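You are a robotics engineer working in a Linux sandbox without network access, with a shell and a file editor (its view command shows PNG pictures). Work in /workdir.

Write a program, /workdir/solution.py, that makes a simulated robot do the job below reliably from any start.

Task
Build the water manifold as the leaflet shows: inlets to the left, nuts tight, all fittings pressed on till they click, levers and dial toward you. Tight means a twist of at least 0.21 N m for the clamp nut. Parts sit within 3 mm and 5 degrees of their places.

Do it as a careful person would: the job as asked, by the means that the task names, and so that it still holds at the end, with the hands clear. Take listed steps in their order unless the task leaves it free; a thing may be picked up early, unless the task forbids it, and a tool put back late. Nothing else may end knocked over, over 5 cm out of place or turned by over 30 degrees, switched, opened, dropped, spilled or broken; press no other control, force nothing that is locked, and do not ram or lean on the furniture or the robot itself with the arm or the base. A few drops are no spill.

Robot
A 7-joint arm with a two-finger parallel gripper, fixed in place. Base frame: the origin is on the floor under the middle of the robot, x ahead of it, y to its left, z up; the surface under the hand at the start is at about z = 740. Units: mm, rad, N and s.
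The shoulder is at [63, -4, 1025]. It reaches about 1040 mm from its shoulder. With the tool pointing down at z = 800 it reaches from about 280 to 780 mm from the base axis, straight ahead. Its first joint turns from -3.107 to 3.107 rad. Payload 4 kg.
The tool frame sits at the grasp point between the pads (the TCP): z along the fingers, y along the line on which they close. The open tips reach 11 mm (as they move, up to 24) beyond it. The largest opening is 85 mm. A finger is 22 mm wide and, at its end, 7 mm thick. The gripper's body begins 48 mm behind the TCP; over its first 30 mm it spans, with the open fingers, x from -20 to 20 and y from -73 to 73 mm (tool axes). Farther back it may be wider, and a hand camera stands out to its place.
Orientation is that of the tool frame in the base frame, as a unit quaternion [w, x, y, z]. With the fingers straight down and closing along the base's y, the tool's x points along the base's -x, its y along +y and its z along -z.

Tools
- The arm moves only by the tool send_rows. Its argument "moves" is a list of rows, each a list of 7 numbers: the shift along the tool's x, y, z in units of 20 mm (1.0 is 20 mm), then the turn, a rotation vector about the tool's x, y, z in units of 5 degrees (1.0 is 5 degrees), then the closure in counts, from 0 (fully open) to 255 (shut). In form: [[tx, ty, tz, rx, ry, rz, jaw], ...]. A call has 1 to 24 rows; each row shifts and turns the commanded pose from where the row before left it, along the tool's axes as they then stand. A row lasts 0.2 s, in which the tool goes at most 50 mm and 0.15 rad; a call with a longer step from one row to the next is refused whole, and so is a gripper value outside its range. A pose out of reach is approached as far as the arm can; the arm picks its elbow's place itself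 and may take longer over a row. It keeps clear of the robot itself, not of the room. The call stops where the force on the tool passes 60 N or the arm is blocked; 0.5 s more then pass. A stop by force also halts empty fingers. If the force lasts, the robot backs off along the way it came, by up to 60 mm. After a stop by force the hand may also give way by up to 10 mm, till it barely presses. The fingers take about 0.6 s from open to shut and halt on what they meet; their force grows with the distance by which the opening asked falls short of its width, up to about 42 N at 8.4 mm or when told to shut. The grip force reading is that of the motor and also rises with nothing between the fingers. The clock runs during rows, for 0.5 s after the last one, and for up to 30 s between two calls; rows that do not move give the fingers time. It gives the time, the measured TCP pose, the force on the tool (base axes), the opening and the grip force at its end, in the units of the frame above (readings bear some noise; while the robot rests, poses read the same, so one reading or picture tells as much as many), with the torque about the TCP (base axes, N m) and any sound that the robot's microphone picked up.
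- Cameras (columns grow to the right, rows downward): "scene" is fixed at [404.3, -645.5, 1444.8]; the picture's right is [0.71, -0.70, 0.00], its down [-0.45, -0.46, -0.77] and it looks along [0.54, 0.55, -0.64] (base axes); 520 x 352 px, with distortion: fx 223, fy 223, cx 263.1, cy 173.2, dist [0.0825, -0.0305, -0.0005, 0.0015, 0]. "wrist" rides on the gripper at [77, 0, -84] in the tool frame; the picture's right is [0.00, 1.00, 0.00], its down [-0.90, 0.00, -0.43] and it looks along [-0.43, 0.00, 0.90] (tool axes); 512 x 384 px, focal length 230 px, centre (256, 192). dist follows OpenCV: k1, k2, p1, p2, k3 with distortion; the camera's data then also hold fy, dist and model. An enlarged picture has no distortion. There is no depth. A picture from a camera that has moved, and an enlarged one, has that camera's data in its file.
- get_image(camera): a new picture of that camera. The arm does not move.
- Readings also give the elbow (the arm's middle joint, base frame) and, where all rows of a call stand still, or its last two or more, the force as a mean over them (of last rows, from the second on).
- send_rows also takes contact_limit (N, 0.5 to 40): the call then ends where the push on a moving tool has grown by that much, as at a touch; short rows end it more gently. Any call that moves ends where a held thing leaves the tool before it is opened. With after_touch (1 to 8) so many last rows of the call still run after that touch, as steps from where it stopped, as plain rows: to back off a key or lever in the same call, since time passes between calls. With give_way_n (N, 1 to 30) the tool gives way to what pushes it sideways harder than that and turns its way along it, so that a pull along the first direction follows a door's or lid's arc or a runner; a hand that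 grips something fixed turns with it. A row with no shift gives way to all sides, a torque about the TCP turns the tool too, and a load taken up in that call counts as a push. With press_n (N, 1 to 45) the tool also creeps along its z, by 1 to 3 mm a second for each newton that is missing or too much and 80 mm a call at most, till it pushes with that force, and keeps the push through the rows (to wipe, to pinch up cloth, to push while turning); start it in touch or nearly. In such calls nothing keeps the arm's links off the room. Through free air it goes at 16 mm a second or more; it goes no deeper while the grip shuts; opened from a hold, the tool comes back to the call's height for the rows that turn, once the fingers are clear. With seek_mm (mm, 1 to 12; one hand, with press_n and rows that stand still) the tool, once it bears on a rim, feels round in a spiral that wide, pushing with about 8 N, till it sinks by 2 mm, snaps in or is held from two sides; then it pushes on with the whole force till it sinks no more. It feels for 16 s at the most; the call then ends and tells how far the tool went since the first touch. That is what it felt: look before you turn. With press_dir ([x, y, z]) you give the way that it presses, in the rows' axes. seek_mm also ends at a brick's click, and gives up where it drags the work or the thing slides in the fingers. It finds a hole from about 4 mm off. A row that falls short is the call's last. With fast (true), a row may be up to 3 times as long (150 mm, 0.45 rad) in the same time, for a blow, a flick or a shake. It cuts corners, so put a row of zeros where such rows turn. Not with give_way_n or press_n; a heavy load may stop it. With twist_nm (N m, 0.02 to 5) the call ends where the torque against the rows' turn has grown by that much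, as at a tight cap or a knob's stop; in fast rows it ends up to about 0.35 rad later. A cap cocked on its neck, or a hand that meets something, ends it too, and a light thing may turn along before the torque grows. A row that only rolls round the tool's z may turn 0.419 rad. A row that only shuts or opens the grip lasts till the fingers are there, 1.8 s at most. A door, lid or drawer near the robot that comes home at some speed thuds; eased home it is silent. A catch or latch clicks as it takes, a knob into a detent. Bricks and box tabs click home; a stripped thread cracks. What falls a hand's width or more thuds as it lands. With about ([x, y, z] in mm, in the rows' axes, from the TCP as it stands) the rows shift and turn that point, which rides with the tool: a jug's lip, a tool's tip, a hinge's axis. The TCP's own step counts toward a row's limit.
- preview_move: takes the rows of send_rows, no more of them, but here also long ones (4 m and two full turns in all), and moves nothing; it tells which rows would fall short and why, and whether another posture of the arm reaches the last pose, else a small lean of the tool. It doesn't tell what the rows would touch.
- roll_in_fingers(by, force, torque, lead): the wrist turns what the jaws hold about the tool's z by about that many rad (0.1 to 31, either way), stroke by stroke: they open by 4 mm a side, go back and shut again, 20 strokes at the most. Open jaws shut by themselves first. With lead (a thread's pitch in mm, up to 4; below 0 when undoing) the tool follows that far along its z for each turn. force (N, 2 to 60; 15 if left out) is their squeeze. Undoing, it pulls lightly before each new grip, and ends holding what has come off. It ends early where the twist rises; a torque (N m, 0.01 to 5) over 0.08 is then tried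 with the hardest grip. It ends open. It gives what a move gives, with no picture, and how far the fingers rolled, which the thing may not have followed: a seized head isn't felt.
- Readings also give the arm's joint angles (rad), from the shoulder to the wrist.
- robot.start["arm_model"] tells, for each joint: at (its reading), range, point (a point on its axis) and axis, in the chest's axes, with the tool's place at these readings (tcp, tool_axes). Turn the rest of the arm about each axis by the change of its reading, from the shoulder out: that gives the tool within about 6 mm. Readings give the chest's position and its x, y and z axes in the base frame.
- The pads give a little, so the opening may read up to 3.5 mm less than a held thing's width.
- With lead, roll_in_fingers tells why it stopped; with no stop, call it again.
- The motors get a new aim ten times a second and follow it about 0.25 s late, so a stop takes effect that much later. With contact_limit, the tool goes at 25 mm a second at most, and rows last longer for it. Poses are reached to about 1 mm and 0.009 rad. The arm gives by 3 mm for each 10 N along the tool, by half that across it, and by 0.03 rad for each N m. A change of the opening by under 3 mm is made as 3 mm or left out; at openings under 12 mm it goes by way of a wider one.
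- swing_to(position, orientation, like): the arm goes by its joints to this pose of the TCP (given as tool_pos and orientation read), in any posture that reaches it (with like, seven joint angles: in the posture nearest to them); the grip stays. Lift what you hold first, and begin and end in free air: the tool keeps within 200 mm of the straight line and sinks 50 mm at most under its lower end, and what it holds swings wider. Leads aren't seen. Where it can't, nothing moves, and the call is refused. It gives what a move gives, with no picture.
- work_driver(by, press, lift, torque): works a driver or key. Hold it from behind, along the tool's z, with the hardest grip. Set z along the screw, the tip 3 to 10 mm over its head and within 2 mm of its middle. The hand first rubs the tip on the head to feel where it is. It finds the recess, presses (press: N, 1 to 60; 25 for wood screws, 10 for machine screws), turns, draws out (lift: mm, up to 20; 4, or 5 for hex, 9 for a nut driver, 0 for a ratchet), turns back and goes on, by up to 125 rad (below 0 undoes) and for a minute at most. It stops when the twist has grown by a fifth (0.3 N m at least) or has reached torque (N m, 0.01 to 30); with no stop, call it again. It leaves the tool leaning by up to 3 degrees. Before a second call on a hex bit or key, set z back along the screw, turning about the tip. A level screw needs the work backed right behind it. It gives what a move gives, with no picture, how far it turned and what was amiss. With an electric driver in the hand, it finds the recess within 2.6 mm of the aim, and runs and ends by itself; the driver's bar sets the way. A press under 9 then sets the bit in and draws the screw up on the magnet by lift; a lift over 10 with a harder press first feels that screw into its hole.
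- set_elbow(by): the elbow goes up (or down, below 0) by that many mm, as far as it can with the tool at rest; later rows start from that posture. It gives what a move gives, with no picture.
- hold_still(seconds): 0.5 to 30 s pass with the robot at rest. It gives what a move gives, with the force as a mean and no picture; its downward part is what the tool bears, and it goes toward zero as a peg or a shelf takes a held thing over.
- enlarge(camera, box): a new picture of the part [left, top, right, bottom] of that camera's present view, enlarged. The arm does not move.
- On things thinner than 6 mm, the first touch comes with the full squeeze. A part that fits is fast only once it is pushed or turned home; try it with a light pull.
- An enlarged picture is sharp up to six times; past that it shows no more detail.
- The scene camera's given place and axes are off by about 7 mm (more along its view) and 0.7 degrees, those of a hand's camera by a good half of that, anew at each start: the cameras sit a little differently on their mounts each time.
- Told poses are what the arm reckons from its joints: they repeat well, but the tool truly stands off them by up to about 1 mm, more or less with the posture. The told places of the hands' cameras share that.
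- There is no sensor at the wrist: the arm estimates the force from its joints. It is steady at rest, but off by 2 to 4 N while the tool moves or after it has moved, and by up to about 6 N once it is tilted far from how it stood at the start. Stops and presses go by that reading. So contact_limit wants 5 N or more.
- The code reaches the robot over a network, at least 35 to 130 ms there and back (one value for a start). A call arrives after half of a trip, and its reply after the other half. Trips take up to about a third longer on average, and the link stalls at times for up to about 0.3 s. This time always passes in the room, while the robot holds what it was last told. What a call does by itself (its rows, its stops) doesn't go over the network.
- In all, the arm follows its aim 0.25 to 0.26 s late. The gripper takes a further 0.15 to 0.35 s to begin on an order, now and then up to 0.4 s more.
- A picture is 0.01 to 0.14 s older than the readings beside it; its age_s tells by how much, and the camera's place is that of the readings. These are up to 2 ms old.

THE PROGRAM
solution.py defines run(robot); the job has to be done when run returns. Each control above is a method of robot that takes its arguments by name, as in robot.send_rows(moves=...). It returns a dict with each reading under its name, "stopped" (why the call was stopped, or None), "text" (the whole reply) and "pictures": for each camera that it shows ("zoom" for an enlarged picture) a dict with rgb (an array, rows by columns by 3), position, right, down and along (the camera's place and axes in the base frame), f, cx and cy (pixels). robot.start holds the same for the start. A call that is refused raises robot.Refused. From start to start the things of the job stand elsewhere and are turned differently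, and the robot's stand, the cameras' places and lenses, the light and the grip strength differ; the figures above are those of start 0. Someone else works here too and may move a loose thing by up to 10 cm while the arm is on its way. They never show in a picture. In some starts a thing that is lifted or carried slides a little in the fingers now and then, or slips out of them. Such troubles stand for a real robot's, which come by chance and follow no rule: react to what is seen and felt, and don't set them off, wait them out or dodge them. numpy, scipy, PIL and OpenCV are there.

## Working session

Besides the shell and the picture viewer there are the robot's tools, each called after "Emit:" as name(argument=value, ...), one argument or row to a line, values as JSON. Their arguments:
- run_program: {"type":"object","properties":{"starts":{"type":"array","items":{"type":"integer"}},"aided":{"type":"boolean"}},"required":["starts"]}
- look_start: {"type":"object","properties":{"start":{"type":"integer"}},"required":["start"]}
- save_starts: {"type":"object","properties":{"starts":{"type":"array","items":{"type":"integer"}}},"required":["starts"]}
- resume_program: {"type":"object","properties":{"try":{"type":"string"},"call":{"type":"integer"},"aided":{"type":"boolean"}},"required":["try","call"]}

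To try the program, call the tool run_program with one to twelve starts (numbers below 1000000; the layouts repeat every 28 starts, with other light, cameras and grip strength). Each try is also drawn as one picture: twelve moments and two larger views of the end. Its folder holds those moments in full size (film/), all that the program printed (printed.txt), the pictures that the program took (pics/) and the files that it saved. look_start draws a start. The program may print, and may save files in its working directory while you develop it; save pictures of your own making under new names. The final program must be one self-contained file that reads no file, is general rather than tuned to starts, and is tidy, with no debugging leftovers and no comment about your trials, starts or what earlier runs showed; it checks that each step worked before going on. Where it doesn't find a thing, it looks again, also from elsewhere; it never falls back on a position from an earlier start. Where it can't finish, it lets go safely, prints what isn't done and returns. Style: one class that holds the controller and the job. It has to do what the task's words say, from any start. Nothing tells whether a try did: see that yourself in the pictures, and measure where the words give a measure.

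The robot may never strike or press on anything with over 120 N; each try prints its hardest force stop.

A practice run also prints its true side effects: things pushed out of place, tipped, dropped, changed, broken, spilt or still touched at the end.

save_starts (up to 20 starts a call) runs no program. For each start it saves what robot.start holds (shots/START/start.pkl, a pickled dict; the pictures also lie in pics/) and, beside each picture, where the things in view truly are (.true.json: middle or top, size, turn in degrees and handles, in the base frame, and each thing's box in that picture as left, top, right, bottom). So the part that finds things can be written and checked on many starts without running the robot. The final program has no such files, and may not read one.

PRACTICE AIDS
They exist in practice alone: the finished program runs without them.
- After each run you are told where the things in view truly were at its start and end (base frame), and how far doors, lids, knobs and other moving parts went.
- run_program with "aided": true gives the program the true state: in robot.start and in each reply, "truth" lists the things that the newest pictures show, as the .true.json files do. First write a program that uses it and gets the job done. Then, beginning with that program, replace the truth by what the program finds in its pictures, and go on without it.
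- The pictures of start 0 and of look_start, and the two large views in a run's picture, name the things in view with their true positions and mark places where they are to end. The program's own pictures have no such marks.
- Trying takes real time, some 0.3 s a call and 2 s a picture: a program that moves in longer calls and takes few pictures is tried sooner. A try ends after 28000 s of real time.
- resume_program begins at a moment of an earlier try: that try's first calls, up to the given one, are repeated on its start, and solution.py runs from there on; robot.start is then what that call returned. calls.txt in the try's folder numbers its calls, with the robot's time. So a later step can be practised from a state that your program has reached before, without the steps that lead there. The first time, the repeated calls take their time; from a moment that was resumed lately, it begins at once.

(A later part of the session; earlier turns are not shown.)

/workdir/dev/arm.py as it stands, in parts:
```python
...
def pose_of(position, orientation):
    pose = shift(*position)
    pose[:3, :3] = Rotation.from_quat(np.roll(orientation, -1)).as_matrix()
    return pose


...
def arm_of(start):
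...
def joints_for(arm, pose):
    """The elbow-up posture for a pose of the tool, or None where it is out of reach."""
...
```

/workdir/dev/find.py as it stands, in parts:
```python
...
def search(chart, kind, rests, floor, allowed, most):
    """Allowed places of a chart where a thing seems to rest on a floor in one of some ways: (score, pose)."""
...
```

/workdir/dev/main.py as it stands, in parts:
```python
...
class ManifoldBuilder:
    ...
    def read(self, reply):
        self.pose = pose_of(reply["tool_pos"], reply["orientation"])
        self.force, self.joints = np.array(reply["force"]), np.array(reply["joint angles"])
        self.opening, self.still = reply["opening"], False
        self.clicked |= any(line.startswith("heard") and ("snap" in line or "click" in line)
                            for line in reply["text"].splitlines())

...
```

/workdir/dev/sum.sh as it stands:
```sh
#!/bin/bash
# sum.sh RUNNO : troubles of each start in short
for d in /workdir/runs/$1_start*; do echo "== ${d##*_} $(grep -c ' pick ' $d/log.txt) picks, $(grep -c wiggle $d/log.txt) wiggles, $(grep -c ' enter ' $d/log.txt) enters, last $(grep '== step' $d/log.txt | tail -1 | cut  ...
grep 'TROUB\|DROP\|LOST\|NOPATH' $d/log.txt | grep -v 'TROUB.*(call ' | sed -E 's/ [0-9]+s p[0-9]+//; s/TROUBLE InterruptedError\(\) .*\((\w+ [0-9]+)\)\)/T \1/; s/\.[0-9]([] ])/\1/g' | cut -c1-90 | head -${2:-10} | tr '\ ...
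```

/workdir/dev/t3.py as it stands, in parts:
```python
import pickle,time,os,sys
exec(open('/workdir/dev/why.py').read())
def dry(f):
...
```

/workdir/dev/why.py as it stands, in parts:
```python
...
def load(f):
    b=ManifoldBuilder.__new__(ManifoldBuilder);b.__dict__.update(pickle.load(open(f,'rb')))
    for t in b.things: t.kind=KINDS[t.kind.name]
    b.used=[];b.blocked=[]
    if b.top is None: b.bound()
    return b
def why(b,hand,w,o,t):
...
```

View /tmp/a.png

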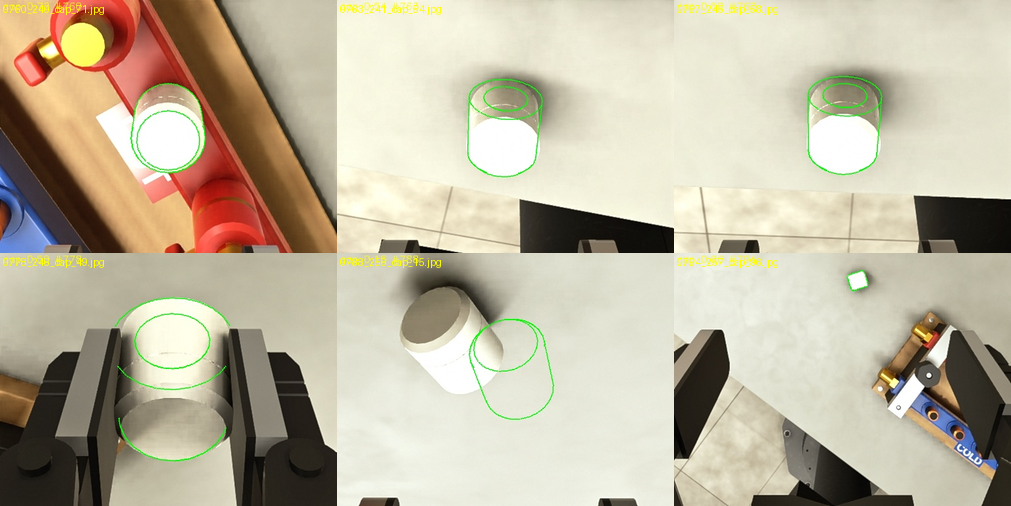

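Emit:
run_program(
  starts=[1,6,7,10,11,12,13,14,15,16,17,18],
)

```text
start 1: the program ran to its end; ended at 1956 s after 1215 calls; force stops 1, the hardest at 60 N; side effects: none; picture: runs/027_start1/film.png
truly, at the start (base frame, mm): red manifold bar middle [675.0, 3.0, 762.0], turned -90.0 degrees; blue manifold bar middle [618.0, 3.0, 762.0], turned -90.0 degrees; clamp strap middle [769.0, 368.0, 745.0], turned -73.0 degrees; clamp strap middle [606.0, -531.0, 745.0], turned -16.0 degrees; red push-fit valve middle [363.0, -84.0, 751.0], turned 21.0 degrees; red push-fit valve middle [568.0, 393.0, 751.0], turned -19.0 degrees; white stop cap middle [674.0, 383.0, 753.0], turned 143.0 degrees; red push-fit valve middle [681.0, 263.0, 751.0], turned 135.0 degrees; red push-fit valve middle [407.0, 321.0, 751.0], turned 141.0 degrees; white stop cap middle [744.0, 88.0, 753.0], turned -93.0 degrees; blue push-fit valve middle [367.0, -236.0, 751.0], turned -165.0 degrees; blue push-fit valve middle [543.0, -345.0, 751.0], turned 58.0 degrees; blue push-fit valve middle [757.0, -275.0, 751.0], turned 158.0 degrees; pressure gauge middle [634.0, -264.0, 751.0], turned 121.0 degrees; blue push-fit valve middle [618.0, -373.0, 751.0], turned -178.0 degrees; blue push-fit valve middle [609.0, -447.0, 751.0], turned 64.0 degrees
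truly, at the end (base frame, mm): red manifold bar middle [551.0, 12.0, 786.0], turned -90.0 degrees; blue manifold bar middle [470.0, 13.0, 786.0], turned -90.0 degrees; clamp strap middle [510.0, -150.0, 795.0], turned 180.0 degrees; clamp strap middle [510.0, 150.0, 795.0], turned 0.0 degrees; red push-fit valve middle [544.0, 109.0, 822.0], turned -92.0 degrees; red push-fit valve middle [544.0, -23.0, 822.0], turned -91.0 degrees; white stop cap middle [551.0, -111.0, 806.0], turned 78.0 degrees; red push-fit valve middle [544.0, -67.0, 822.0], turned -91.0 degrees; red push-fit valve middle [544.0, 65.0, 822.0], turned -91.0 degrees; white stop cap middle [551.0, 21.0, 806.0], turned -91.0 degrees; blue push-fit valve middle [463.0, 110.0, 822.0], turned -90.0 degrees; blue push-fit valve middle [463.0, 22.0, 822.0], turned -90.0 degrees; blue push-fit valve middle [463.0, -66.0, 822.0], turned -89.0 degrees; pressure gauge middle [559.0, -299.0, 773.0], turned 120.0 degrees; blue push-fit valve middle [463.0, 66.0, 823.0], turned -91.0 degrees; blue push-fit valve middle [463.0, -110.0, 822.0], turned -90.0 degrees
Not finished: the gauge would not go in. Still to be put in: gauge
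troubles 20 calls 1215 t 1955 cpu 52 wall 1882

start 6: the program ran to its end; ended at 2064 s after 1208 calls; force stops 0; side effects: none; picture: runs/027_start6/film.png
truly, at the start (base frame, mm): red manifold bar middle [475.0, 550.0, 762.0], turned -45.0 degrees; blue manifold bar middle [435.0, 510.0, 762.0], turned -45.0 degrees; clamp strap middle [126.0, 809.0, 745.0], turned 156.0 degrees; clamp strap middle [746.0, 198.0, 745.0], turned -61.0 degrees; red push-fit valve middle [178.0, 602.0, 751.0], turned 93.0 degrees; red push-fit valve middle [221.0, 849.0, 751.0], turned -132.0 degrees; white stop cap middle [428.0, 694.0, 753.0], turned -75.0 degrees; red push-fit valve middle [127.0, 647.0, 751.0], turned -61.0 degrees; red push-fit valve middle [241.0, 409.0, 751.0], turned -5.0 degrees; white stop cap middle [45.0, 656.0, 753.0], turned -10.0 degrees; blue push-fit valve middle [567.0, 110.0, 751.0], turned 91.0 degrees; blue push-fit valve middle [729.0, 367.0, 751.0], turned 131.0 degrees; blue push-fit valve middle [574.0, 254.0, 751.0], turned 112.0 degrees; pressure gauge middle [401.0, 200.0, 751.0], turned -155.0 degrees; blue push-fit valve middle [476.0, 128.0, 751.0], turned -96.0 degrees; blue push-fit valve middle [496.0, 646.0, 751.0], turned 65.0 degrees
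truly, at the end (base frame, mm): red manifold bar middle [380.0, 469.0, 786.0], turned -45.0 degrees; blue manifold bar middle [323.0, 413.0, 786.0], turned -45.0 degrees; clamp strap middle [467.0, 325.0, 795.0], turned 45.0 degrees; clamp strap middle [255.0, 537.0, 795.0], turned 45.0 degrees; red push-fit valve middle [338.0, 502.0, 822.0], turned -44.0 degrees; red push-fit valve middle [431.0, 408.0, 822.0], turned -45.0 degrees; white stop cap middle [466.0, 382.0, 806.0], turned 89.0 degrees; red push-fit valve middle [400.0, 439.0, 822.0], turned -45.0 degrees; red push-fit valve middle [307.0, 533.0, 822.0], turned -44.0 degrees; white stop cap middle [373.0, 475.0, 806.0], turned -83.0 degrees; blue push-fit valve middle [250.0, 477.0, 822.0], turned -45.0 degrees; blue push-fit valve middle [406.0, 321.0, 822.0], turned -45.0 degrees; blue push-fit valve middle [312.0, 415.0, 822.0], turned -45.0 degrees; pressure gauge middle [348.0, 388.0, 827.0], turned -45.0 degrees; blue push-fit valve middle [375.0, 352.0, 822.0], turned -45.0 degrees; blue push-fit valve middle [281.0, 446.0, 822.0], turned -45.0 degrees
troubles 1 calls 1208 t 2063 cpu 63 wall 2110

start 7: the program ran to its end; ended at 1866 s after 1072 calls; force stops 0; side effects: none; picture: runs/027_start7/film.png
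truly, at the start (base frame, mm): red manifold bar middle [663.0, -300.0, 762.0], turned 84.0 degrees; blue manifold bar middle [581.0, 82.0, 762.0], turned -89.0 degrees; clamp strap middle [617.0, 419.0, 745.0], turned 9.0 degrees; clamp strap middle [567.0, -204.0, 745.0], turned -79.0 degrees; red push-fit valve middle [353.0, 183.0, 751.0], turned -55.0 degrees; red push-fit valve middle [382.0, 517.0, 751.0], turned 114.0 degrees; white stop cap middle [322.0, 399.0, 753.0], turned 42.0 degrees; red push-fit valve middle [419.0, 401.0, 751.0], turned 78.0 degrees; red push-fit valve middle [748.0, 490.0, 751.0], turned 20.0 degrees; white stop cap middle [671.0, 273.0, 753.0], turned -159.0 degrees; blue push-fit valve middle [364.0, 6.0, 753.0], turned -163.0 degrees; blue push-fit valve middle [347.0, -297.0, 751.0], turned -137.0 degrees; blue push-fit valve middle [486.0, -271.0, 751.0], turned 144.0 degrees; pressure gauge middle [417.0, -180.0, 751.0], turned -100.0 degrees; blue push-fit valve middle [389.0, -385.0, 751.0], turned 8.0 degrees; blue push-fit valve middle [671.0, 13.0, 751.0], turned -42.0 degrees
truly, at the end (base frame, mm): red manifold bar middle [500.0, 112.0, 786.0], turned -90.0 degrees; blue manifold bar middle [420.0, 113.0, 786.0], turned -90.0 degrees; clamp strap middle [461.0, -50.0, 795.0], turned 0.0 degrees; clamp strap middle [461.0, 250.0, 795.0], turned 0.0 degrees; red push-fit valve middle [494.0, 165.0, 822.0], turned -90.0 degrees; red push-fit valve middle [494.0, 77.0, 822.0], turned -90.0 degrees; white stop cap middle [501.0, -11.0, 806.0], turned 135.0 degrees; red push-fit valve middle [494.0, 209.0, 822.0], turned -89.0 degrees; red push-fit valve middle [494.0, 33.0, 822.0], turned -90.0 degrees; white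 stop cap middle [500.0, 121.0, 806.0], turned 170.0 degrees; blue push-fit valve middle [414.0, 122.0, 822.0], turned -90.0 degrees; blue push-fit valve middle [414.0, 34.0, 822.0], turned -90.0 degrees; blue push-fit valve middle [414.0, 166.0, 822.0], turned -90.0 degrees; pressure gauge middle [420.0, 78.0, 827.0], turned -90.0 degrees; blue push-fit valve middle [414.0, -10.0, 822.0], turned -90.0 degrees; blue push-fit valve middle [414.0, 210.0, 822.0], turned -89.0 degrees
troubles 3 calls 1072 t 1866 cpu 50 wall 1905

start 10: the program ran to its end; ended at 1186 s after 612 calls; force stops 0; side effects: mf hot1 on the floor; picture: runs/027_start10/film.png
truly, at the start (base frame, mm): red manifold bar middle [578.0, 470.0, 762.0], turned -45.0 degrees; blue manifold bar middle [462.0, 503.0, 762.0], turned -48.0 degrees; clamp strap middle [129.0, 728.0, 745.0], turned 143.0 degrees; clamp strap middle [730.0, -29.0, 745.0], turned 59.0 degrees; red push-fit valve middle [97.0, 528.0, 751.0], turned -174.0 degrees; red push-fit valve middle [255.0, 745.0, 751.0], turned -92.0 degrees; white stop cap middle [50.0, 617.0, 753.0], turned -9.0 degrees; red push-fit valve middle [256.0, 487.0, 751.0], turned 62.0 degrees; red push-fit valve middle [155.0, 807.0, 751.0], turned -99.0 degrees; white stop cap middle [297.0, 689.0, 753.0], turned -138.0 degrees; blue push-fit valve middle [429.0, 229.0, 753.0], turned -119.0 degrees; blue push-fit valve middle [597.0, 76.0, 751.0], turned -44.0 degrees; blue push-fit valve middle [538.0, 161.0, 751.0], turned -20.0 degrees; pressure gauge middle [465.0, 135.0, 751.0], turned 160.0 degrees; blue push-fit valve middle [753.0, 244.0, 751.0], turned -157.0 degrees; blue push-fit valve middle [714.0,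 154.0, 751.0], turned 113.0 degrees
truly, at the end (base frame, mm): red manifold bar middle [451.0, 397.0, 786.0], turned -45.0 degrees; blue manifold bar middle [393.0, 342.0, 786.0], turned -45.0 degrees; clamp strap middle [538.0, 255.0, 795.0], turned 45.0 degrees; clamp strap middle [326.0, 467.0, 795.0], turned 45.0 degrees; red push-fit valve middle [409.0, 430.0, 822.0], turned -45.0 degrees; red push-fit valve middle [-481.0, 149.0, 11.0], turned -84.0 degrees; white stop cap middle [50.0, 617.0, 753.0], turned -9.0 degrees; red push-fit valve middle [378.0, 462.0, 822.0], turned -46.0 degrees; red push-fit valve middle [471.0, 368.0, 822.0], turned -46.0 degrees; white stop cap middle [297.0, 689.0, 753.0], turned -138.0 degrees; blue push-fit valve middle [429.0, 229.0, 753.0], turned -119.0 degrees; blue push-fit valve middle [597.0, 76.0, 751.0], turned -44.0 degrees; blue push-fit valve middle [538.0, 161.0, 751.0], turned -20.0 degrees; pressure gauge middle [465.0, 135.0, 751.0], turned 160.0 degrees; blue push-fit valve middle [753.0, 244.0, 751.0], turned -157.0 degrees; blue push-fit valve middle [714.0, 154.0, 751.0], turned 113.0 degrees
Not finished: no red valve is to be found. Still to be put in: red valve, cap, cap, blue valve, blue valve, blue valve, blue valve, blue valve, gauge
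troubles 5 calls 612 t 1186 cpu 46 wall 1095

start 11: the program ran to its end; ended at 1053 s after 454 calls; force stops 0; side effects: none; picture: runs/027_start11/film.png
truly, at the start (base frame, mm): red manifold bar middle [767.0, 78.0, 762.0], turned -104.0 degrees; blue manifold bar middle [673.0, 55.0, 762.0], turned 91.0 degrees; clamp strap middle [640.0, 417.0, 745.0], turned 69.0 degrees; clamp strap middle [693.0, -306.0, 745.0], turned 90.0 degrees; red push-fit valve middle [451.0, 394.0, 751.0], turned 114.0 degrees; red push-fit valve middle [550.0, 354.0, 751.0], turned 23.0 degrees; white stop cap middle [573.0, 480.0, 753.0], turned -83.0 degrees; red push-fit valve middle [747.0, 552.0, 751.0], turned -171.0 degrees; red push-fit valve middle [817.0, 391.0, 751.0], turned -76.0 degrees; white stop cap middle [670.0, 525.0, 753.0], turned 125.0 degrees; blue push-fit valve middle [464.0, -469.0, 751.0], turned -65.0 degrees; blue push-fit valve middle [546.0, -335.0, 751.0], turned 95.0 degrees; blue push-fit valve middle [458.0, -125.0, 751.0], turned 164.0 degrees; pressure gauge middle [572.0, -221.0, 751.0], turned 127.0 degrees; blue push-fit valve middle [608.0, -487.0, 751.0], turned 120.0 degrees; blue push-fit valve middle [804.0, -169.0, 751.0], turned 96.0 degrees
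truly, at the end (base frame, mm): red manifold bar middle [601.0, 63.0, 786.0], turned -90.0 degrees; blue manifold bar middle [519.0, 62.0, 786.0], turned -90.0 degrees; clamp strap middle [561.0, 200.0, 795.0], turned 0.0 degrees; clamp strap middle [561.0, -100.0, 795.0], turned 180.0 degrees; red push-fit valve middle [594.0, 28.0, 822.0], turned -91.0 degrees; red push-fit valve middle [594.0, 160.0, 822.0], turned -92.0 degrees; white stop cap middle [573.0, 480.0, 753.0], turned -83.0 degrees; red push-fit valve middle [747.0, 552.0, 751.0], turned -171.0 degrees; red push-fit valve middle [595.0, 116.0, 822.0], turned -92.0 degrees; white stop cap middle [519.0, 361.0, 753.0], turned 93.0 degrees; blue push-fit valve middle [464.0, -469.0, 751.0], turned -65.0 degrees; blue push-fit valve middle [546.0, -335.0, 751.0], turned 95.0 degrees; blue push-fit valve middle [458.0, -125.0, 751.0], turned 164.0 degrees; pressure gauge middle [572.0, -221.0, 751.0], turned 127.0 degrees; blue push-fit valve middle [608.0, -487.0, 751.0], turned 120.0 degrees; blue push-fit valve middle [804.0, -169.0, 751.0], turned 96.0 degrees
Not finished: no red valve can be taken from where it lies. Still to be put in: red valve, cap, cap, blue valve, blue valve, blue valve, blue valve, blue valve, gauge
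troubles 1 calls 454 t 1053 cpu 43 wall 975

start 12: the program ran to its end; ended at 2009 s after 1218 calls; force stops 0; side effects: none; picture: runs/027_start12/film.png
truly, at the start (base frame, mm): red manifold bar middle [629.0, -41.0, 762.0], turned -92.0 degrees; blue manifold bar middle [566.0, -71.0, 762.0], turned -90.0 degrees; clamp strap middle [658.0, 250.0, 745.0], turned -57.0 degrees; clamp strap middle [760.0, -426.0, 745.0], turned -69.0 degrees; red push-fit valve middle [506.0, 392.0, 751.0], turned -132.0 degrees; red push-fit valve middle [508.0, 162.0, 751.0], turned -76.0 degrees; white stop cap middle [433.0, 252.0, 753.0], turned 162.0 degrees; red push-fit valve middle [375.0, 316.0, 751.0], turned 4.0 degrees; red push-fit valve middle [324.0, 114.0, 751.0], turned 175.0 degrees; white stop cap middle [441.0, 175.0, 753.0], turned 145.0 degrees; blue push-fit valve middle [639.0, -366.0, 751.0], turned -20.0 degrees; blue push-fit valve middle [324.0, -313.0, 751.0], turned -96.0 degrees; blue push-fit valve middle [536.0, -597.0, 751.0], turned -30.0 degrees; pressure gauge middle [345.0, -519.0, 751.0], turned 58.0 degrees; blue push-fit valve middle [383.0, -415.0, 751.0], turned 51.0 degrees; blue push-fit valve middle [522.0, -375.0, 751.0], turned -122.0 degrees
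truly, at the end (base frame, mm): red manifold bar middle [501.0, -88.0, 786.0], turned -90.0 degrees; blue manifold bar middle [420.0, -87.0, 786.0], turned -90.0 degrees; clamp strap middle [460.0, 50.0, 795.0], turned -180.0 degrees; clamp strap middle [461.0, -249.0, 795.0], turned 0.0 degrees; red push-fit valve middle [494.0, -167.0, 822.0], turned -89.0 degrees; red push-fit valve middle [494.0, -123.0, 822.0], turned -89.0 degrees; white stop cap middle [501.0, -211.0, 806.0], turned 103.0 degrees; red push-fit valve middle [494.0, -35.0, 822.0], turned -90.0 degrees; red push-fit valve middle [494.0, 9.0, 822.0], turned -91.0 degrees; white stop cap middle [501.0, -79.0, 806.0], turned 84.0 degrees; blue push-fit valve middle [414.0, -166.0, 823.0], turned -90.0 degrees; blue push-fit valve middle [413.0, 10.0, 822.0], turned -90.0 degrees; blue push-fit valve middle [414.0, -210.0, 822.0], turned -89.0 degrees; pressure gauge middle [420.0, -122.0, 827.0], turned -90.0 degrees; blue push-fit valve middle [414.0, -78.0, 822.0], turned -89.0 degrees; blue push-fit valve middle [413.0, -34.0, 822.0], turned -89.0 degrees
troubles 4 calls 1218 t 2009 cpu 57 wall 1931

start 13: the program ran to its end; ended at 2086 s after 1206 calls; force stops 0; side effects: none; picture: runs/027_start13/film.png
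truly, at the start (base frame, mm): red manifold bar middle [327.0, 154.0, 762.0], turned -95.0 degrees; blue manifold bar middle [595.0, 27.0, 762.0], turned -86.0 degrees; clamp strap middle [758.0, 281.0, 745.0], turned -173.0 degrees; clamp strap middle [571.0, -325.0, 745.0], turned -102.0 degrees; red push-fit valve middle [577.0, 243.0, 751.0], turned -87.0 degrees; red push-fit valve middle [660.0, 349.0, 751.0], turned 1.0 degrees; white stop cap middle [722.0, 404.0, 753.0], turned 37.0 degrees; red push-fit valve middle [344.0, 389.0, 751.0], turned 89.0 degrees; red push-fit valve middle [403.0, 501.0, 751.0], turned -116.0 degrees; white stop cap middle [428.0, 419.0, 753.0], turned -177.0 degrees; blue push-fit valve middle [446.0, -210.0, 751.0], turned -69.0 degrees; blue push-fit valve middle [371.0, -191.0, 751.0], turned -16.0 degrees; blue push-fit valve middle [484.0, -449.0, 751.0], turned 126.0 degrees; pressure gauge middle [672.0, -162.0, 751.0], turned -26.0 degrees; blue push-fit valve middle [642.0, -389.0, 751.0], turned -137.0 degrees; blue push-fit valve middle [578.0, -523.0, 751.0], turned 5.0 degrees
truly, at the end (base frame, mm): red manifold bar middle [501.0, 14.0, 786.0], turned -90.0 degrees; blue manifold bar middle [419.0, 14.0, 786.0], turned -90.0 degrees; clamp strap middle [461.0, -150.0, 795.0], turned -180.0 degrees; clamp strap middle [461.0, 150.0, 795.0], turned 0.0 degrees; red push-fit valve middle [494.0, 111.0, 822.0], turned -90.0 degrees; red push-fit valve middle [494.0, 67.0, 822.0], turned -89.0 degrees; white stop cap middle [501.0, -109.0, 806.0], turned -23.0 degrees; red push-fit valve middle [494.0, -21.0, 822.0], turned -91.0 degrees; red push-fit valve middle [494.0, -65.0, 822.0], turned -92.0 degrees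; white stop cap middle [501.0, 23.0, 806.0], turned -90.0 degrees; blue push-fit valve middle [413.0, 67.0, 822.0], turned -90.0 degrees; blue push-fit valve middle [413.0, 111.0, 822.0], turned -89.0 degrees; blue push-fit valve middle [413.0, -65.0, 822.0], turned -89.0 degrees; pressure gauge middle [419.0, -21.0, 827.0], turned -90.0 degrees; blue push-fit valve middle [413.0, 23.0, 822.0], turned -91.0 degrees; blue push-fit valve middle [413.0, -109.0, 822.0], turned -91.0 degrees
troubles 6 calls 1206 t 2085 cpu 79 wall 2065

start 14: the program ran to its end; ended at 1894 s after 1149 calls; force stops 0; side effects: none; picture: runs/027_start14/film.png
truly, at the start (base frame, mm): red manifold bar middle [637.0, -182.0, 762.0], turned -90.0 degrees; blue manifold bar middle [568.0, -197.0, 762.0], turned -90.0 degrees; clamp strap middle [523.0, 83.0, 745.0], turned -84.0 degrees; clamp strap middle [638.0, -636.0, 745.0], turned 16.0 degrees; red push-fit valve middle [740.0, 53.0, 751.0], turned 81.0 degrees; red push-fit valve middle [333.0, -16.0, 751.0], turned 129.0 degrees; white stop cap middle [673.0, 265.0, 753.0], turned 170.0 degrees; red push-fit valve middle [381.0, 91.0, 751.0], turned -156.0 degrees; red push-fit valve middle [685.0, 155.0, 751.0], turned 145.0 degrees; white stop cap middle [333.0, -101.0, 753.0], turned 139.0 degrees; blue push-fit valve middle [323.0, -411.0, 751.0], turned -134.0 degrees; blue push-fit valve middle [500.0, -637.0, 751.0], turned 1.0 degrees; blue push-fit valve middle [520.0, -479.0, 751.0], turned -171.0 degrees; pressure gauge middle [433.0, -431.0, 751.0], turned 84.0 degrees; blue push-fit valve middle [522.0, -407.0, 751.0], turned -97.0 degrees; blue push-fit valve middle [403.0, -661.0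, 751.0], turned -96.0 degrees
truly, at the end (base frame, mm): red manifold bar middle [500.0, -186.0, 786.0], turned -90.0 degrees; blue manifold bar middle [420.0, -187.0, 786.0], turned -90.0 degrees; clamp strap middle [461.0, -50.0, 795.0], turned 0.0 degrees; clamp strap middle [461.0, -350.0, 795.0], turned 0.0 degrees; red push-fit valve middle [494.0, -221.0, 822.0], turned -91.0 degrees; red push-fit valve middle [494.0, -133.0, 822.0], turned -90.0 degrees; white stop cap middle [500.0, -309.0, 806.0], turned 168.0 degrees; red push-fit valve middle [494.0, -89.0, 822.0], turned -91.0 degrees; red push-fit valve middle [494.0, -265.0, 822.0], turned -90.0 degrees; white stop cap middle [500.0, -177.0, 806.0], turned 76.0 degrees; blue push-fit valve middle [414.0, -178.0, 822.0], turned -90.0 degrees; blue push-fit valve middle [414.0, -266.0, 822.0], turned -92.0 degrees; blue push-fit valve middle [413.0, -90.0, 822.0], turned -90.0 degrees; pressure gauge middle [420.0, -222.0, 827.0], turned -90.0 degrees; blue push-fit valve middle [413.0, -134.0, 822.0], turned -89.0 degrees; blue push-fit valve middle [414.0, -310.0, 822.0], turned -90.0 degrees
troubles 1 calls 1149 t 1893 cpu 54 wall 1909

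start 15: the program ran to its end; ended at 2196 s after 1291 calls; force stops 0; side effects: none; picture: runs/027_start15/film.png
truly, at the start (base frame, mm): red manifold bar middle [578.0, 214.0, 762.0], turned 95.0 degrees; blue manifold bar middle [315.0, 165.0, 762.0], turned 89.0 degrees; clamp strap middle [517.0, 618.0, 745.0], turned -43.0 degrees; clamp strap middle [578.0, -188.0, 745.0], turned 23.0 degrees; red push-fit valve middle [394.0, 462.0, 751.0], turned 52.0 degrees; red push-fit valve middle [389.0, 591.0, 751.0], turned -126.0 degrees; white stop cap middle [661.0, 426.0, 753.0], turned -125.0 degrees; red push-fit valve middle [729.0, 567.0, 751.0], turned 86.0 degrees; red push-fit valve middle [559.0, 482.0, 751.0], turned -151.0 degrees; white stop cap middle [491.0, 485.0, 753.0], turned 176.0 degrees; blue push-fit valve middle [403.0, -8.0, 751.0], turned -95.0 degrees; blue push-fit valve middle [577.0, -90.0, 751.0], turned 0.0 degrees; blue push-fit valve middle [687.0, -302.0, 751.0], turned 174.0 degrees; pressure gauge middle [430.0, -180.0, 751.0], turned -107.0 degrees; blue push-fit valve middle [321.0, -152.0, 751.0], turned -98.0 degrees; blue push-fit valve middle [422.0, -88.0, 751.0], turned 178.0 degrees
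truly, at the end (base frame, mm): red manifold bar middle [500.0, 214.0, 786.0], turned -90.0 degrees; blue manifold bar middle [420.0, 214.0, 786.0], turned -90.0 degrees; clamp strap middle [461.0, 50.0, 795.0], turned 180.0 degrees; clamp strap middle [461.0, 350.0, 795.0], turned 0.0 degrees; red push-fit valve middle [494.0, 178.0, 822.0], turned -89.0 degrees; red push-fit valve middle [494.0, 311.0, 822.0], turned -91.0 degrees; white stop cap middle [500.0, 91.0, 806.0], turned 89.0 degrees; red push-fit valve middle [494.0, 135.0, 822.0], turned -90.0 degrees; red push-fit valve middle [494.0, 267.0, 822.0], turned -90.0 degrees; white stop cap middle [500.0, 223.0, 806.0], turned -123.0 degrees; blue push-fit valve middle [413.0, 267.0, 822.0], turned -89.0 degrees; blue push-fit valve middle [413.0, 311.0, 822.0], turned -90.0 degrees; blue push-fit valve middle [414.0, 91.0, 822.0], turned -90.0 degrees; pressure gauge middle [420.0, 179.0, 827.0], turned -90.0 degrees; blue push-fit valve middle [414.0, 135.0, 822.0], turned -89.0 degrees; blue push-fit valve middle [413.0, 223.0, 822.0], turned -90.0 degrees
troubles 3 calls 1291 t 2195 cpu 70 wall 2146

start 16: the program ran to its end; ended at 1897 s after 1070 calls; force stops 0; side effects: none; picture: runs/027_start16/film.png
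truly, at the start (base frame, mm): red manifold bar middle [625.0, 3.0, 762.0], turned -90.0 degrees; blue manifold bar middle [568.0, 3.0, 762.0], turned -90.0 degrees; clamp strap middle [647.0, 371.0, 745.0], turned -57.0 degrees; clamp strap middle [605.0, -379.0, 745.0], turned 34.0 degrees; red push-fit valve middle [511.0, 386.0, 751.0], turned 19.0 degrees; red push-fit valve middle [352.0, 192.0, 751.0], turned 72.0 degrees; white stop cap middle [419.0, 227.0, 753.0], turned 80.0 degrees; red push-fit valve middle [545.0, 252.0, 751.0], turned 83.0 degrees; red push-fit valve middle [434.0, 540.0, 751.0], turned 87.0 degrees; white stop cap middle [332.0, 7.0, 753.0], turned 113.0 degrees; blue push-fit valve middle [381.0, -305.0, 751.0], turned -95.0 degrees; blue push-fit valve middle [683.0, -271.0, 751.0], turned -18.0 degrees; blue push-fit valve middle [543.0, -476.0, 751.0], turned -9.0 degrees; pressure gauge middle [442.0, -381.0, 751.0], turned 76.0 degrees; blue push-fit valve middle [570.0, -267.0, 751.0], turned 115.0 degrees; blue push-fit valve middle [329.0, -107.0, 751.0], turned -141.0 degrees
truly, at the end (base frame, mm): red manifold bar middle [500.0, 13.0, 786.0], turned -90.0 degrees; blue manifold bar middle [420.0, 12.0, 786.0], turned -90.0 degrees; clamp strap middle [461.0, -150.0, 795.0], turned 180.0 degrees; clamp strap middle [461.0, 150.0, 795.0], turned 0.0 degrees; red push-fit valve middle [494.0, 66.0, 822.0], turned -90.0 degrees; red push-fit valve middle [494.0, -22.0, 822.0], turned -90.0 degrees; white stop cap middle [500.0, -110.0, 806.0], turned -73.0 degrees; red push-fit valve middle [494.0, 110.0, 822.0], turned -90.0 degrees; red push-fit valve middle [494.0, -66.0, 822.0], turned -90.0 degrees; white stop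 cap middle [500.0, 22.0, 806.0], turned 48.0 degrees; blue push-fit valve middle [413.0, 109.0, 822.0], turned -90.0 degrees; blue push-fit valve middle [414.0, -67.0, 822.0], turned -91.0 degrees; blue push-fit valve middle [414.0, -111.0, 822.0], turned -89.0 degrees; pressure gauge middle [420.0, -23.0, 827.0], turned -90.0 degrees; blue push-fit valve middle [413.0, 21.0, 822.0], turned -90.0 degrees; blue push-fit valve middle [413.0, 65.0, 822.0], turned -91.0 degrees
troubles 1 calls 1070 t 1897 cpu 47 wall 1870

start 17: the program ran to its end; ended at 1907 s after 1102 calls; force stops 0; side effects: none; picture: runs/027_start17/film.png
truly, at the start (base frame, mm): red manifold bar middle [618.0, -117.0, 762.0], turned -90.0 degrees; blue manifold bar middle [568.0, -97.0, 762.0], turned -90.0 degrees; clamp strap middle [566.0, 209.0, 745.0], turned 91.0 degrees; clamp strap middle [532.0, -472.0, 745.0], turned 173.0 degrees; red push-fit valve middle [323.0, 298.0, 751.0], turned 89.0 degrees; red push-fit valve middle [756.0, 141.0, 751.0], turned 23.0 degrees; white stop cap middle [415.0, 368.0, 753.0], turned -96.0 degrees; red push-fit valve middle [415.0, 203.0, 751.0], turned -75.0 degrees; red push-fit valve middle [760.0, 298.0, 751.0], turned 18.0 degrees; white stop cap middle [325.0, 59.0, 753.0], turned -126.0 degrees; blue push-fit valve middle [494.0, -393.0, 751.0], turned 116.0 degrees; blue push-fit valve middle [338.0, -331.0, 751.0], turned -40.0 degrees; blue push-fit valve middle [410.0, -451.0, 751.0], turned 158.0 degrees; pressure gauge middle [718.0, -429.0, 751.0], turned 5.0 degrees; blue push-fit valve middle [522.0, -587.0, 751.0], turned 179.0 degrees; blue push-fit valve middle [642.0, -384.0, 751.0], turned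 106.0 degrees
truly, at the end (base frame, mm): red manifold bar middle [500.0, -88.0, 786.0], turned -90.0 degrees; blue manifold bar middle [420.0, -87.0, 786.0], turned -90.0 degrees; clamp strap middle [461.0, 49.0, 795.0], turned 0.0 degrees; clamp strap middle [461.0, -250.0, 795.0], turned 180.0 degrees; red push-fit valve middle [494.0, 9.0, 822.0], turned -89.0 degrees; red push-fit valve middle [494.0, -123.0, 822.0], turned -89.0 degrees; white stop cap middle [501.0, -211.0, 806.0], turned -152.0 degrees; red push-fit valve middle [494.0, -35.0, 822.0], turned -88.0 degrees; red push-fit valve middle [494.0, -167.0, 822.0], turned -89.0 degrees; white stop cap middle [500.0, -79.0, 806.0], turned 177.0 degrees; blue push-fit valve middle [414.0, 10.0, 823.0], turned -90.0 degrees; blue push-fit valve middle [413.0, -34.0, 823.0], turned -88.0 degrees; blue push-fit valve middle [413.0, -78.0, 822.0], turned -90.0 degrees; pressure gauge middle [420.0, -122.0, 827.0], turned -93.0 degrees; blue push-fit valve middle [413.0, -166.0, 822.0], turned -90.0 degrees; blue push-fit valve middle [413.0, -210.0, 822.0], turned -90.0 degrees
troubles 2 calls 1102 t 1907 cpu 46 wall 1848

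start 18: the program ran to its end; ended at 1860 s after 1056 calls; force stops 0; side effects: none; picture: runs/027_start18/film.png
truly, at the start (base frame, mm): red manifold bar middle [519.0, 430.0, 762.0], turned -43.0 degrees; blue manifold bar middle [470.0, 404.0, 762.0], turned -45.0 degrees; clamp strap middle [312.0, 771.0, 745.0], turned 99.0 degrees; clamp strap middle [708.0, 12.0, 745.0], turned 138.0 degrees; red push-fit valve middle [192.0, 499.0, 751.0], turned 107.0 degrees; red push-fit valve middle [35.0, 607.0, 751.0], turned -163.0 degrees; white stop cap middle [89.0, 537.0, 753.0], turned 178.0 degrees; red push-fit valve middle [154.0, 706.0, 751.0], turned -28.0 degrees; red push-fit valve middle [267.0, 311.0, 751.0], turned -151.0 degrees; white stop cap middle [257.0, 675.0, 753.0], turned -85.0 degrees; blue push-fit valve middle [385.0, 156.0, 751.0], turned -89.0 degrees; blue push-fit valve middle [591.0, 86.0, 751.0], turned -171.0 degrees; blue push-fit valve middle [628.0, 200.0, 751.0], turned 128.0 degrees; pressure gauge middle [835.0, 269.0, 751.0], turned 127.0 degrees; blue push-fit valve middle [342.0, 245.0, 752.0], turned 38.0 degrees; blue push-fit valve middle [567.0, -10.0, 751.0], turned 133.0 degrees
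truly, at the end (base frame, mm): red manifold bar middle [415.0, 363.0, 786.0], turned -45.0 degrees; blue manifold bar middle [359.0, 306.0, 786.0], turned -45.0 degrees; clamp strap middle [502.0, 220.0, 795.0], turned 45.0 degrees; clamp strap middle [290.0, 432.0, 795.0], turned -135.0 degrees; red push-fit valve middle [342.0, 427.0, 822.0], turned -43.0 degrees; red push-fit valve middle [467.0, 303.0, 822.0], turned -44.0 degrees; white stop cap middle [503.0, 276.0, 806.0], turned 164.0 degrees; red push-fit valve middle [373.0, 396.0, 822.0], turned -44.0 degrees; red push-fit valve middle [436.0, 334.0, 822.0], turned -43.0 degrees; white stop cap middle [409.0, 369.0, 806.0], turned -101.0 degrees; blue push-fit valve middle [411.0, 246.0, 822.0], turned -45.0 degrees; blue push-fit valve middle [318.0, 339.0, 822.0], turned -43.0 degrees; blue push-fit valve middle [442.0, 215.0, 823.0], turned -45.0 degrees; pressure gauge middle [384.0, 282.0, 827.0], turned -45.0 degrees; blue push-fit valve middle [286.0, 370.0, 822.0], turned -43.0 degrees; blue push-fit valve middle [348.0, 308.0, 822.0], turned -45.0 degrees
troubles 0 calls 1056 t 1860 cpu 53 wall 1812
```

```bash
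cd /workdir && dev/sum.sh 027 7; grep -A22 '== step 17' runs/027_start1/log.txt | cut -d' ' -f1,4- | cut -c1-170; echo; tail -32 runs/027_start10/log.txt | cut -d' ' -f1,2,4- | cut -c1-150 | grep -v elbow
```

```text
== start1 36 picks, 2 wiggles, 17 enters, last 17 gauge cpu
#1129 NOPATH 19.15 [560 -300 886];#1129 T travel 877;#1134 NOPATH 20 [560 -300 886];#1134 T travel 877;#1139 NOPATH 20 [560 -300 886];#1139 T travel 877;#1143 NOPATH 20 [560 -300 886];
== start10 20 picks, 3 wiggles, 9 enters, last 9 red valve
#247 LOST red valve [220 580 750] 0.18 True;#318 DROP red valve [102 551 865];#339 DROP red valve [153 545 798];#357 DROP red valve [189 545 863];#461 DROP red valve [188 568 966];#611 TROUBLE RuntimeError('no red valve is to be found') ((build 1631) (do_step 1608) (adv;
== start11 14 picks, 2 wiggles, 9 enters, last 9 red valve
#453 TROUBLE RuntimeError('no red valve can be taken from where it lies') ((build 1631) (d;
== start12 38 picks, 1 wiggles, 19 enters, last 17 gauge cpu
#83 DROP red bar [627 -52 798];#184 LOST strap [722 -440 744] 0.01 True;#380 DROP red valve [370 284 792];#870 T pick 1346;#884 DROP blue valve [358 -402 862];
== start13 40 picks, 0 wiggles, 18 enters, last 17 gauge cpu
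#406 DROP red valve [472 295 882];#576 DROP cap [450 384 930];#880 T put_down 1378;#1034 DROP blue valve [532 -286 863];#1058 DROP blue valve [506 -282 829];#1136 T pick 1351;#1141 LOST gauge [673 -163 751] 0.00 True;
== start14 37 picks, 3 wiggles, 18 enters, last 17 gauge cpu
#382 DROP red valve [714 49 863];
== start15 40 picks, 2 wiggles, 18 enters, last 17 gauge cpu
#157 DROP red valve [411 580 792];#423 DROP red valve [585 432 798];#764 LOST cap [460 500 752] 0.56 True;#976 T pick 1346;
== start16 35 picks, 1 wiggles, 19 enters, last 17 gauge cpu
#371 DROP red valve [476 321 798];
== start17 34 picks, 0 wiggles, 18 enters, last 17 gauge cpu
#184 T pick 1351;#188 LOST nut [378 -529 748] 0.00 True;#315 T pick 1346;
== start18 35 picks, 0 wiggles, 18 enters, last 17 gauge cpu

== start6 39 picks, 0 wiggles, 18 enters, last 17 gauge cpu
#465 LOST cap [43 656 752] 0.30 False;#1147 T put_down 1378;
== start7 36 picks, 1 wiggles, 18 enters, last 17 gauge cpu
#216 DROP red valve [452 386 863];#605 DROP blue valve [644 -8 793];#1006 DROP gauge [394 -182 791];
#1095 == step 17 gauge cpu 50.54
#1095 plan gauge [633.0 -265.1 750.9] (to [471.1 -316.7 753.4] lying) yaw 30 lean 0 w 55 q [0.3 -0.1 1.1 -1.2]
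#1099 plan gauge [633.5 -264.7 750.7] (to [560.0 -300.0 739.6] up) yaw 60 lean 35 w 55 q [-0.2 0.1 1.3 0.9]
#1102 plan gauge [632.8 -265.4 750.5] (to [560.0 -300.0 739.6] up) yaw 60 lean 35 w 55 q [0.0 0.5 1.7 1.1]
#1109 pick gauge 40.00 [0.6 0.1 -0.3 -0.1 -0.2 -0.4]
#1113 elbow 1.43 [-1.7 1.3 -1.2 2.0 -0.7 0.1 2.7]
#1114 elbow 1.41 [-1.7 1.3 -1.2 2.0 -0.8 0.1 2.8]
#1117 grasp gauge [-0.4 0.5 -0.2 -0.1 0.1 0.1] 0.92
#1120 down [-0.3 -0.3 0.2] [0.2 -0.8 -0.6] [0.4 0.4 1.8]
#1123 plan gauge [560.0 -300.0 773.1] mount yaw -59 lean 0 w 32 q [-1.1 -0.4 0.2 2.6]
#1127 elbow 159.79 [-1.2 2.0 -2.6 1.6 1.6 2.1 3.1]
#1128 elbow 159.91 [-1.2 2.0 -2.6 1.6 1.6 2.1 3.1]
#1129 NOPATH 19.15 [560.0 -300.0 886.5]
#1129 TROUBLE InterruptedError() ((do_step 1608) (advance 1582) (travel 877))
#1130 plan gauge [560.0 -300.0 773.1] mount yaw -59 lean 0 w 32 q [-2.6 1.5 2.1 3.1]
#1132 elbow 153.38 [-1.2 1.9 -2.6 1.5 1.5 2.1 3.1]
#1133 elbow 153.34 [-1.2 1.9 -2.6 1.5 1.5 2.1 3.1]
#1134 NOPATH 20 [560.0 -300.0 886.5]
#1134 TROUBLE InterruptedError() ((do_step 1608) (advance 1582) (travel 877))
#1135 plan gauge [560.0 -300.0 773.1] mount yaw -59 lean 0 w 32 q [-2.5 1.4 2.0 3.1]
#1137 elbow 157.15 [-1.3 1.9 -2.5 1.5 1.4 2.0 3.1]
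#1138 elbow 157.15 [-1.3 1.9 -2.5 1.5 1.4 2.0 3.1]
#1139 NOPATH 20 [560.0 -300.0 886.5]

#478 1022s pick red valve 58.00 [-0.4 -0.3 -0.2 -0.3 0.0 -0.1]
#484 1031s grasp red valve [0.9 -1.2 1.0 -0.1 -2.5 -0.1] 0.91
#488 1037s down [-0.2 -0.2 -0.4] [-0.3 -0.0 -0.7] [2.3 0.4 -0.8]
#491 1041s plan red valve [140.0 500.0 750.3] (to [185.2 603.0 739.8] up) yaw -59 lean 35 w 28 q [-0.5 0.1 1.5 2.3]
#497 1053s plan red valve [140.0 500.0 750.2] (to [185.2 603.0 739.8] up) yaw -60 lean 35 w 28 q [0.1 -1.3 0.6 -0.7]
#502 1061s pick red valve 13.70 [-0.6 -0.4 -0.0 -0.3 0.1 0.2]
#508 1072s grasp red valve [-0.3 -0.1 -0.2 -0.4 -0.4 1.4] 0.99
#511 1077s down [0.1 0.1 -0.0] [0.7 -0.3 1.2] [-0.8 -1.5 4.7]
#516 1082s plan red valve [180.0 600.0 768.8] mount yaw 30 lean 0 w 28 q [-0.5 -0.7 0.9 2.1]
#521 1091s plan red valve [181.5 599.5 768.8] mount yaw 31 lean 0 w 28 q [0.5 -0.4 1.3 -0.6]
#528 1100s pick red valve 13.70 [-0.1 0.3 0.1 0.0 0.4 0.1]
#534 1109s grasp red valve [-0.1 0.6 0.1 -0.2 -0.1 -1.1] 0.93
#534 1109s aim red valve [476.6 372.4 792.6] [0.9 0.3 -0.0] 0.57
#537 1114s enter red valve (0 0) 8.15 16.00 [0.6 0.4] [0.0 1.6 -1.8]
#547 1123s   > send_rows None (heard: snap) [2.5 -1.6 20.9]
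#547 1123s press 26 3 -1.45 [-0.3 -0.2 22.8] True
#555 1130s inspect red valve [-0.3 -0.2 0.1 -0.0 0.1 0.1] 0.83
#555 1130s == step 9 red valve cpu 42.13
#583 1157s find red valve ()
#611 1179s find red valve ((0.45 89) (0.33 90) (0.32 89) (0.25 0) (0.20 90))
#611 1179s TROUBLE RuntimeError('no red valve is to be found') ((build 1631) (do_step 1608) (advance 1574) (seek 1118))
#612 1186s end
```

```bash
cd /workdir && cat > /tmp/s.py <<'E'
import re,glob,collections,pickle,sys,numpy as np
def recs(f):
    with open(f,'rb') as h:
        while True:
            try: yield pickle.load(h)
            except EOFError: return
C=collections.Counter();D=collections.Counter()
for f in sorted(glob.glob('runs/%s_*/log.txt'%sys.argv[1])):
    L=open(f).read().splitlines();key=None;slides=[];R=list(recs(f.replace('log.txt','rec.pkl')))[1:]
    dr=any('DROP' in l for l in L);ff=[]
    for l in L:
        m=re.search(r'plan (.*?) \[.*?\] (.*) yaw -?\d+ lean (\d+) w (\d+)',l)
        if m: plan=(m[1].split()[-1],'mount' if m[2]=='mount' else m[2].split()[-1])
        m=re.search(r'#(\d+) (\d+)s.* pick .* (\d+\.\d+) \[',l)
        if m: key=plan+(round(float(m[3])/6)*6,);C[key]+=dr;t0=int(m[2]);ff.append(R[int(m[1])-1][2]['finger_force'])
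        if 'DROP' in l: D[key]+=1;slides.append('DROP%d'%(int(l.split()[1][:-1])-t0))
        m=re.search(r' grasp (.*?) \[(.*?)\]',l)
        if m:
            v=list(map(float,m[2].split()))
            if max(map(abs,v[:3]))>2.8 or abs(v[4])>4: slides.append('%s%s(%.0f,%.0f,%.0f)'%(m[1].split()[-1][0],key[1][0],v[0],v[2],v[4]))
    J=np.array([r['joint angles'] for _,_,r in R if 'joint angles' in r]);E=min(r['elbow'][2] for _,_,r in R if 'elbow' in r)
    print(f.split('/')[1][4:],'grip %.0f q3 %.1f elbow %d'%(np.median(ff),np.abs(J[:,2]).max(),E),' '.join(slides))
print([(k,C[k],D[k]) for k in sorted(C) if C[k]])
E
timeout 300 python3 /tmp/s.py 027; awk '{n=substr($1,2)+0} n>=445 && n<=478' runs/027_start10/log.txt | cut -d' ' -f1,2,4- | cut -c1-150
```

```text
start1 grip 40 q3 2.6 elbow 837 vl(-1,1,13)
start10 grip 52 q3 1.0 elbow 1123 bm(-0,4,0) vl(-4,17,-39) DROP2 DROP10 DROP3 vu(-1,2,-4) DROP4
start11 grip 45 q3 1.0 elbow 1132 
start12 grip 37 q3 1.1 elbow 1072 DROP2 sm(0,3,-0) DROP1 DROP3
start13 grip 38 q3 1.4 elbow 1051 DROP10 DROP5 DROP3 DROP15
start14 grip 41 q3 1.3 elbow 1063 DROP3
start15 grip 38 q3 1.3 elbow 1086 DROP1 sm(-1,3,-0) DROP6 cu(0,8,-6) vl(-1,1,7)
start16 grip 44 q3 1.3 elbow 1116 DROP10 vl(0,4,2) vl(0,3,2)
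start17 grip 43 q3 1.3 elbow 1127 
start18 grip 41 q3 1.3 elbow 1091 
start6 grip 49 q3 1.2 elbow 1080 vl(0,1,4) cu(2,-2,-6)
start7 grip 43 q3 1.4 elbow 1128 DROP2 vl(0,1,10) DROP2 DROP1
[(('bar', 'mount', 24), 15, 1), (('cap', 'lying)', 24), 1, 0), (('cap', 'mount', 24), 13, 1), (('cap', 'up)', 24), 3, 0), (('gauge', 'lying)', 42), 2, 0), (('gauge', 'mount', 18), 6, 0), (('gauge', 'up)', 0), 1, 0), (('gauge', 'up)', 24), 1, 0), (('gauge', 'up)', 42), 6, 1), (('nut', 'mount', 30), 14, 0), (('nut', 'up)', 30), 3, 0), (('strap', 'mount', 24), 14, 0), (('strap', 'up)', 24), 4, 0), (('valve', 'lying)', 12), 6, 1), (('valve', 'lying)', 24), 30, 6), (('valve', 'lying)', 60), 6, 0), (('valve', 'mount', 12), 57, 0), (('valve', 'up)', 12), 64, 8)]
#446 976s plan red valve [220.0 580.0 750.3] (to [223.0 585.2 739.8] up) yaw 210 lean 35 w 28 q [-0.2 -0.1 0.8 1.0]
#450 981s plan red valve [221.3 579.8 750.2] (to [185.2 543.0 739.8] up) yaw 210 lean 35 w 28 q [0.1 0.9 0.6 1.2]
#458 991s pick red valve 13.70 [-0.1 0.2 0.1 -0.1 -0.2 0.2]
#461 995s   > send_rows stopped in row 5: the held thing left the tool; the commanded pose is now the measured one () [-0.1 -3.4 -2.8]
#461 995s DROP red valve [188.1 568.4 966.4]
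#461 995s TROUBLE InterruptedError() ((move 807) (send 797) (<genexpr> 797) (call 780))
#462 996s   > send_rows None (heard: thud, thud, thud) [0.0 -2.5 -2.8]
#467 1004s find red valve ((0.35 89))
#467 1004s plan red valve [154.9 804.9 750.2] (to [189.5 688.0 752.3] lying) yaw 81 lean 25 w 73 q [0.2 -0.1 1.0 -0.1]
#470 1009s plan red valve [155.4 806.1 749.9] (to [120.5 522.2 752.3] lying) yaw 81 lean 25 w 73 q [0.1 -0.1 0.7 0.0]
#478 1022s pick red valve 58.00 [-0.4 -0.3 -0.2 -0.3 0.0 -0.1]
```

```bash
cd /workdir && cat > /tmp/c6.py <<'E'
exec(open('/workdir/dev/why.py').read())
import glob,re
np.set_printoptions(precision=1,suppress=True,linewidth=200)
for f in sorted(glob.glob('/workdir/runs/027_*/rec.pkl')):
    R=list(recs(f));arm=arm_of(R[0]);L=open(f.replace('rec.pkl','log.txt')).read().splitlines()
    ns=sorted({int(l.split()[0][1:]) for l in L if ' plan ' in l});D=[];bad=[]
    for n in ns:
        while 'tool_pos' not in R[n][2]: n-=1
        r=R[n][2];q=joints_for(arm,pose_of(r['tool_pos'],r['orientation']))
        if q is None: bad.append((n,'none'));continue
        d=np.abs(q-r['joint angles']);D.append(d.max())
        if d.max()>1.3: bad.append((n,str(q[[4,5,6]]),str(np.array(r['joint angles'])[[2,4,5,6]])))
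    print(f.split('/')[-2][4:],np.percentile(D,(50,80,90,97)),sum(' elbow ' in l for l in L)//2,bad[:3])
E
timeout 500 python3 /tmp/c6.py; grep -h ' elbow ' runs/027_start1[23]/log.txt | cut -d' ' -f5- | paste - - | head -14
```

```text
start1 [0.3 1.7 4.7 4.7] 43 [(1123, '[-1.6  1.1 -2.7]', '[-1.1 -0.4  0.2  2.6]'), (1130, '[-0.7  1.2 -1.6]', '[-2.6  1.5  2.1  3.1]'), (1135, '[-0.6  1.3 -1.7]', '[-2.5  1.4  2.   3.1]')]
start10 [0.2 0.5 0.5 0.5] 8 []
start11 [0.2 0.4 0.6 0.7] 7 []
start12 [0.3 0.4 0.5 0.6] 27 []
start13 [0.3 0.4 0.5 0.5] 26 []
start14 [0.3 0.4 0.5 0.6] 21 []
start15 [0.2 0.4 0.5 0.6] 26 []
start16 [0.2 0.4 0.5 0.5] 22 []
start17 [0.3 0.4 0.5 0.8] 21 []
start18 [0.3 0.4 0.5 0.5] 19 []
start6 [0.2 0.4 0.5 0.5] 18 []
start7 [0.3 0.4 0.5 0.6] 16 []
0.74 [0.3 0.4 0.8 1.8 -0.3 1.0 -1.2]	0.59 [0.2 0.4 0.6 1.8 -0.2 1.0 -1.3]
0.99 [-0.1 0.0 0.6 1.7 -0.1 1.0 0.1]	1.38 [-0.1 0.0 0.6 1.7 -0.1 1.0 0.1]
2.25 [-0.4 0.1 0.9 1.7 -0.2 1.0 0.3]	2.07 [-0.4 0.1 0.9 1.7 -0.2 1.0 0.3]
2.67 [0.3 0.9 0.7 1.3 -0.6 1.2 -1.1]	2.60 [0.0 0.8 0.3 1.3 -0.2 1.1 -1.4]
0.95 [-0.4 1.1 -0.8 1.4 -0.2 1.0 1.9]	0.63 [-0.1 1.0 -0.2 1.4 -0.8 1.2 2.2]
1.26 [0.9 0.8 0.7 1.3 -0.5 1.2 -0.2]	0.85 [0.7 0.7 0.4 1.3 -0.3 1.2 -0.3]
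0.28 [-0.3 1.1 -0.6 1.3 -0.6 1.2 2.2]	0.45 [-0.1 1.1 -0.2 1.3 -0.9 1.3 2.3]
0.84 [0.9 0.8 0.7 1.3 -0.5 1.2 -0.2]	0.68 [0.7 0.7 0.4 1.3 -0.3 1.2 -0.3]
1.27 [0.7 0.7 0.6 1.4 -0.4 1.2 -0.1]	1.25 [0.5 0.7 0.2 1.4 -0.1 1.1 -0.3]
0.67 [0.3 0.5 0.7 1.8 -0.4 1.0 -0.5]	0.61 [0.2 0.5 0.6 1.7 -0.3 1.0 -0.6]
1.12 [-0.1 0.6 0.6 1.6 -0.4 1.0 -0.3]	1.05 [-0.2 0.6 0.4 1.6 -0.2 1.0 -0.4]
1.14 [-0.8 0.4 0.7 2.4 -1.2 0.7 -0.8]	0.94 [-0.9 0.4 0.5 2.4 -1.1 0.7 -0.9]
0.60 [-0.5 1.2 -0.8 1.3 -0.4 1.2 2.1]	0.19 [-0.3 1.0 -0.2 1.3 -0.8 1.4 2.4]
0.89 [0.8 0.7 0.7 1.4 -0.5 1.2 -0.0]	1.04 [0.6 0.6 0.3 1.4 -0.2 1.1 -0.2]
```

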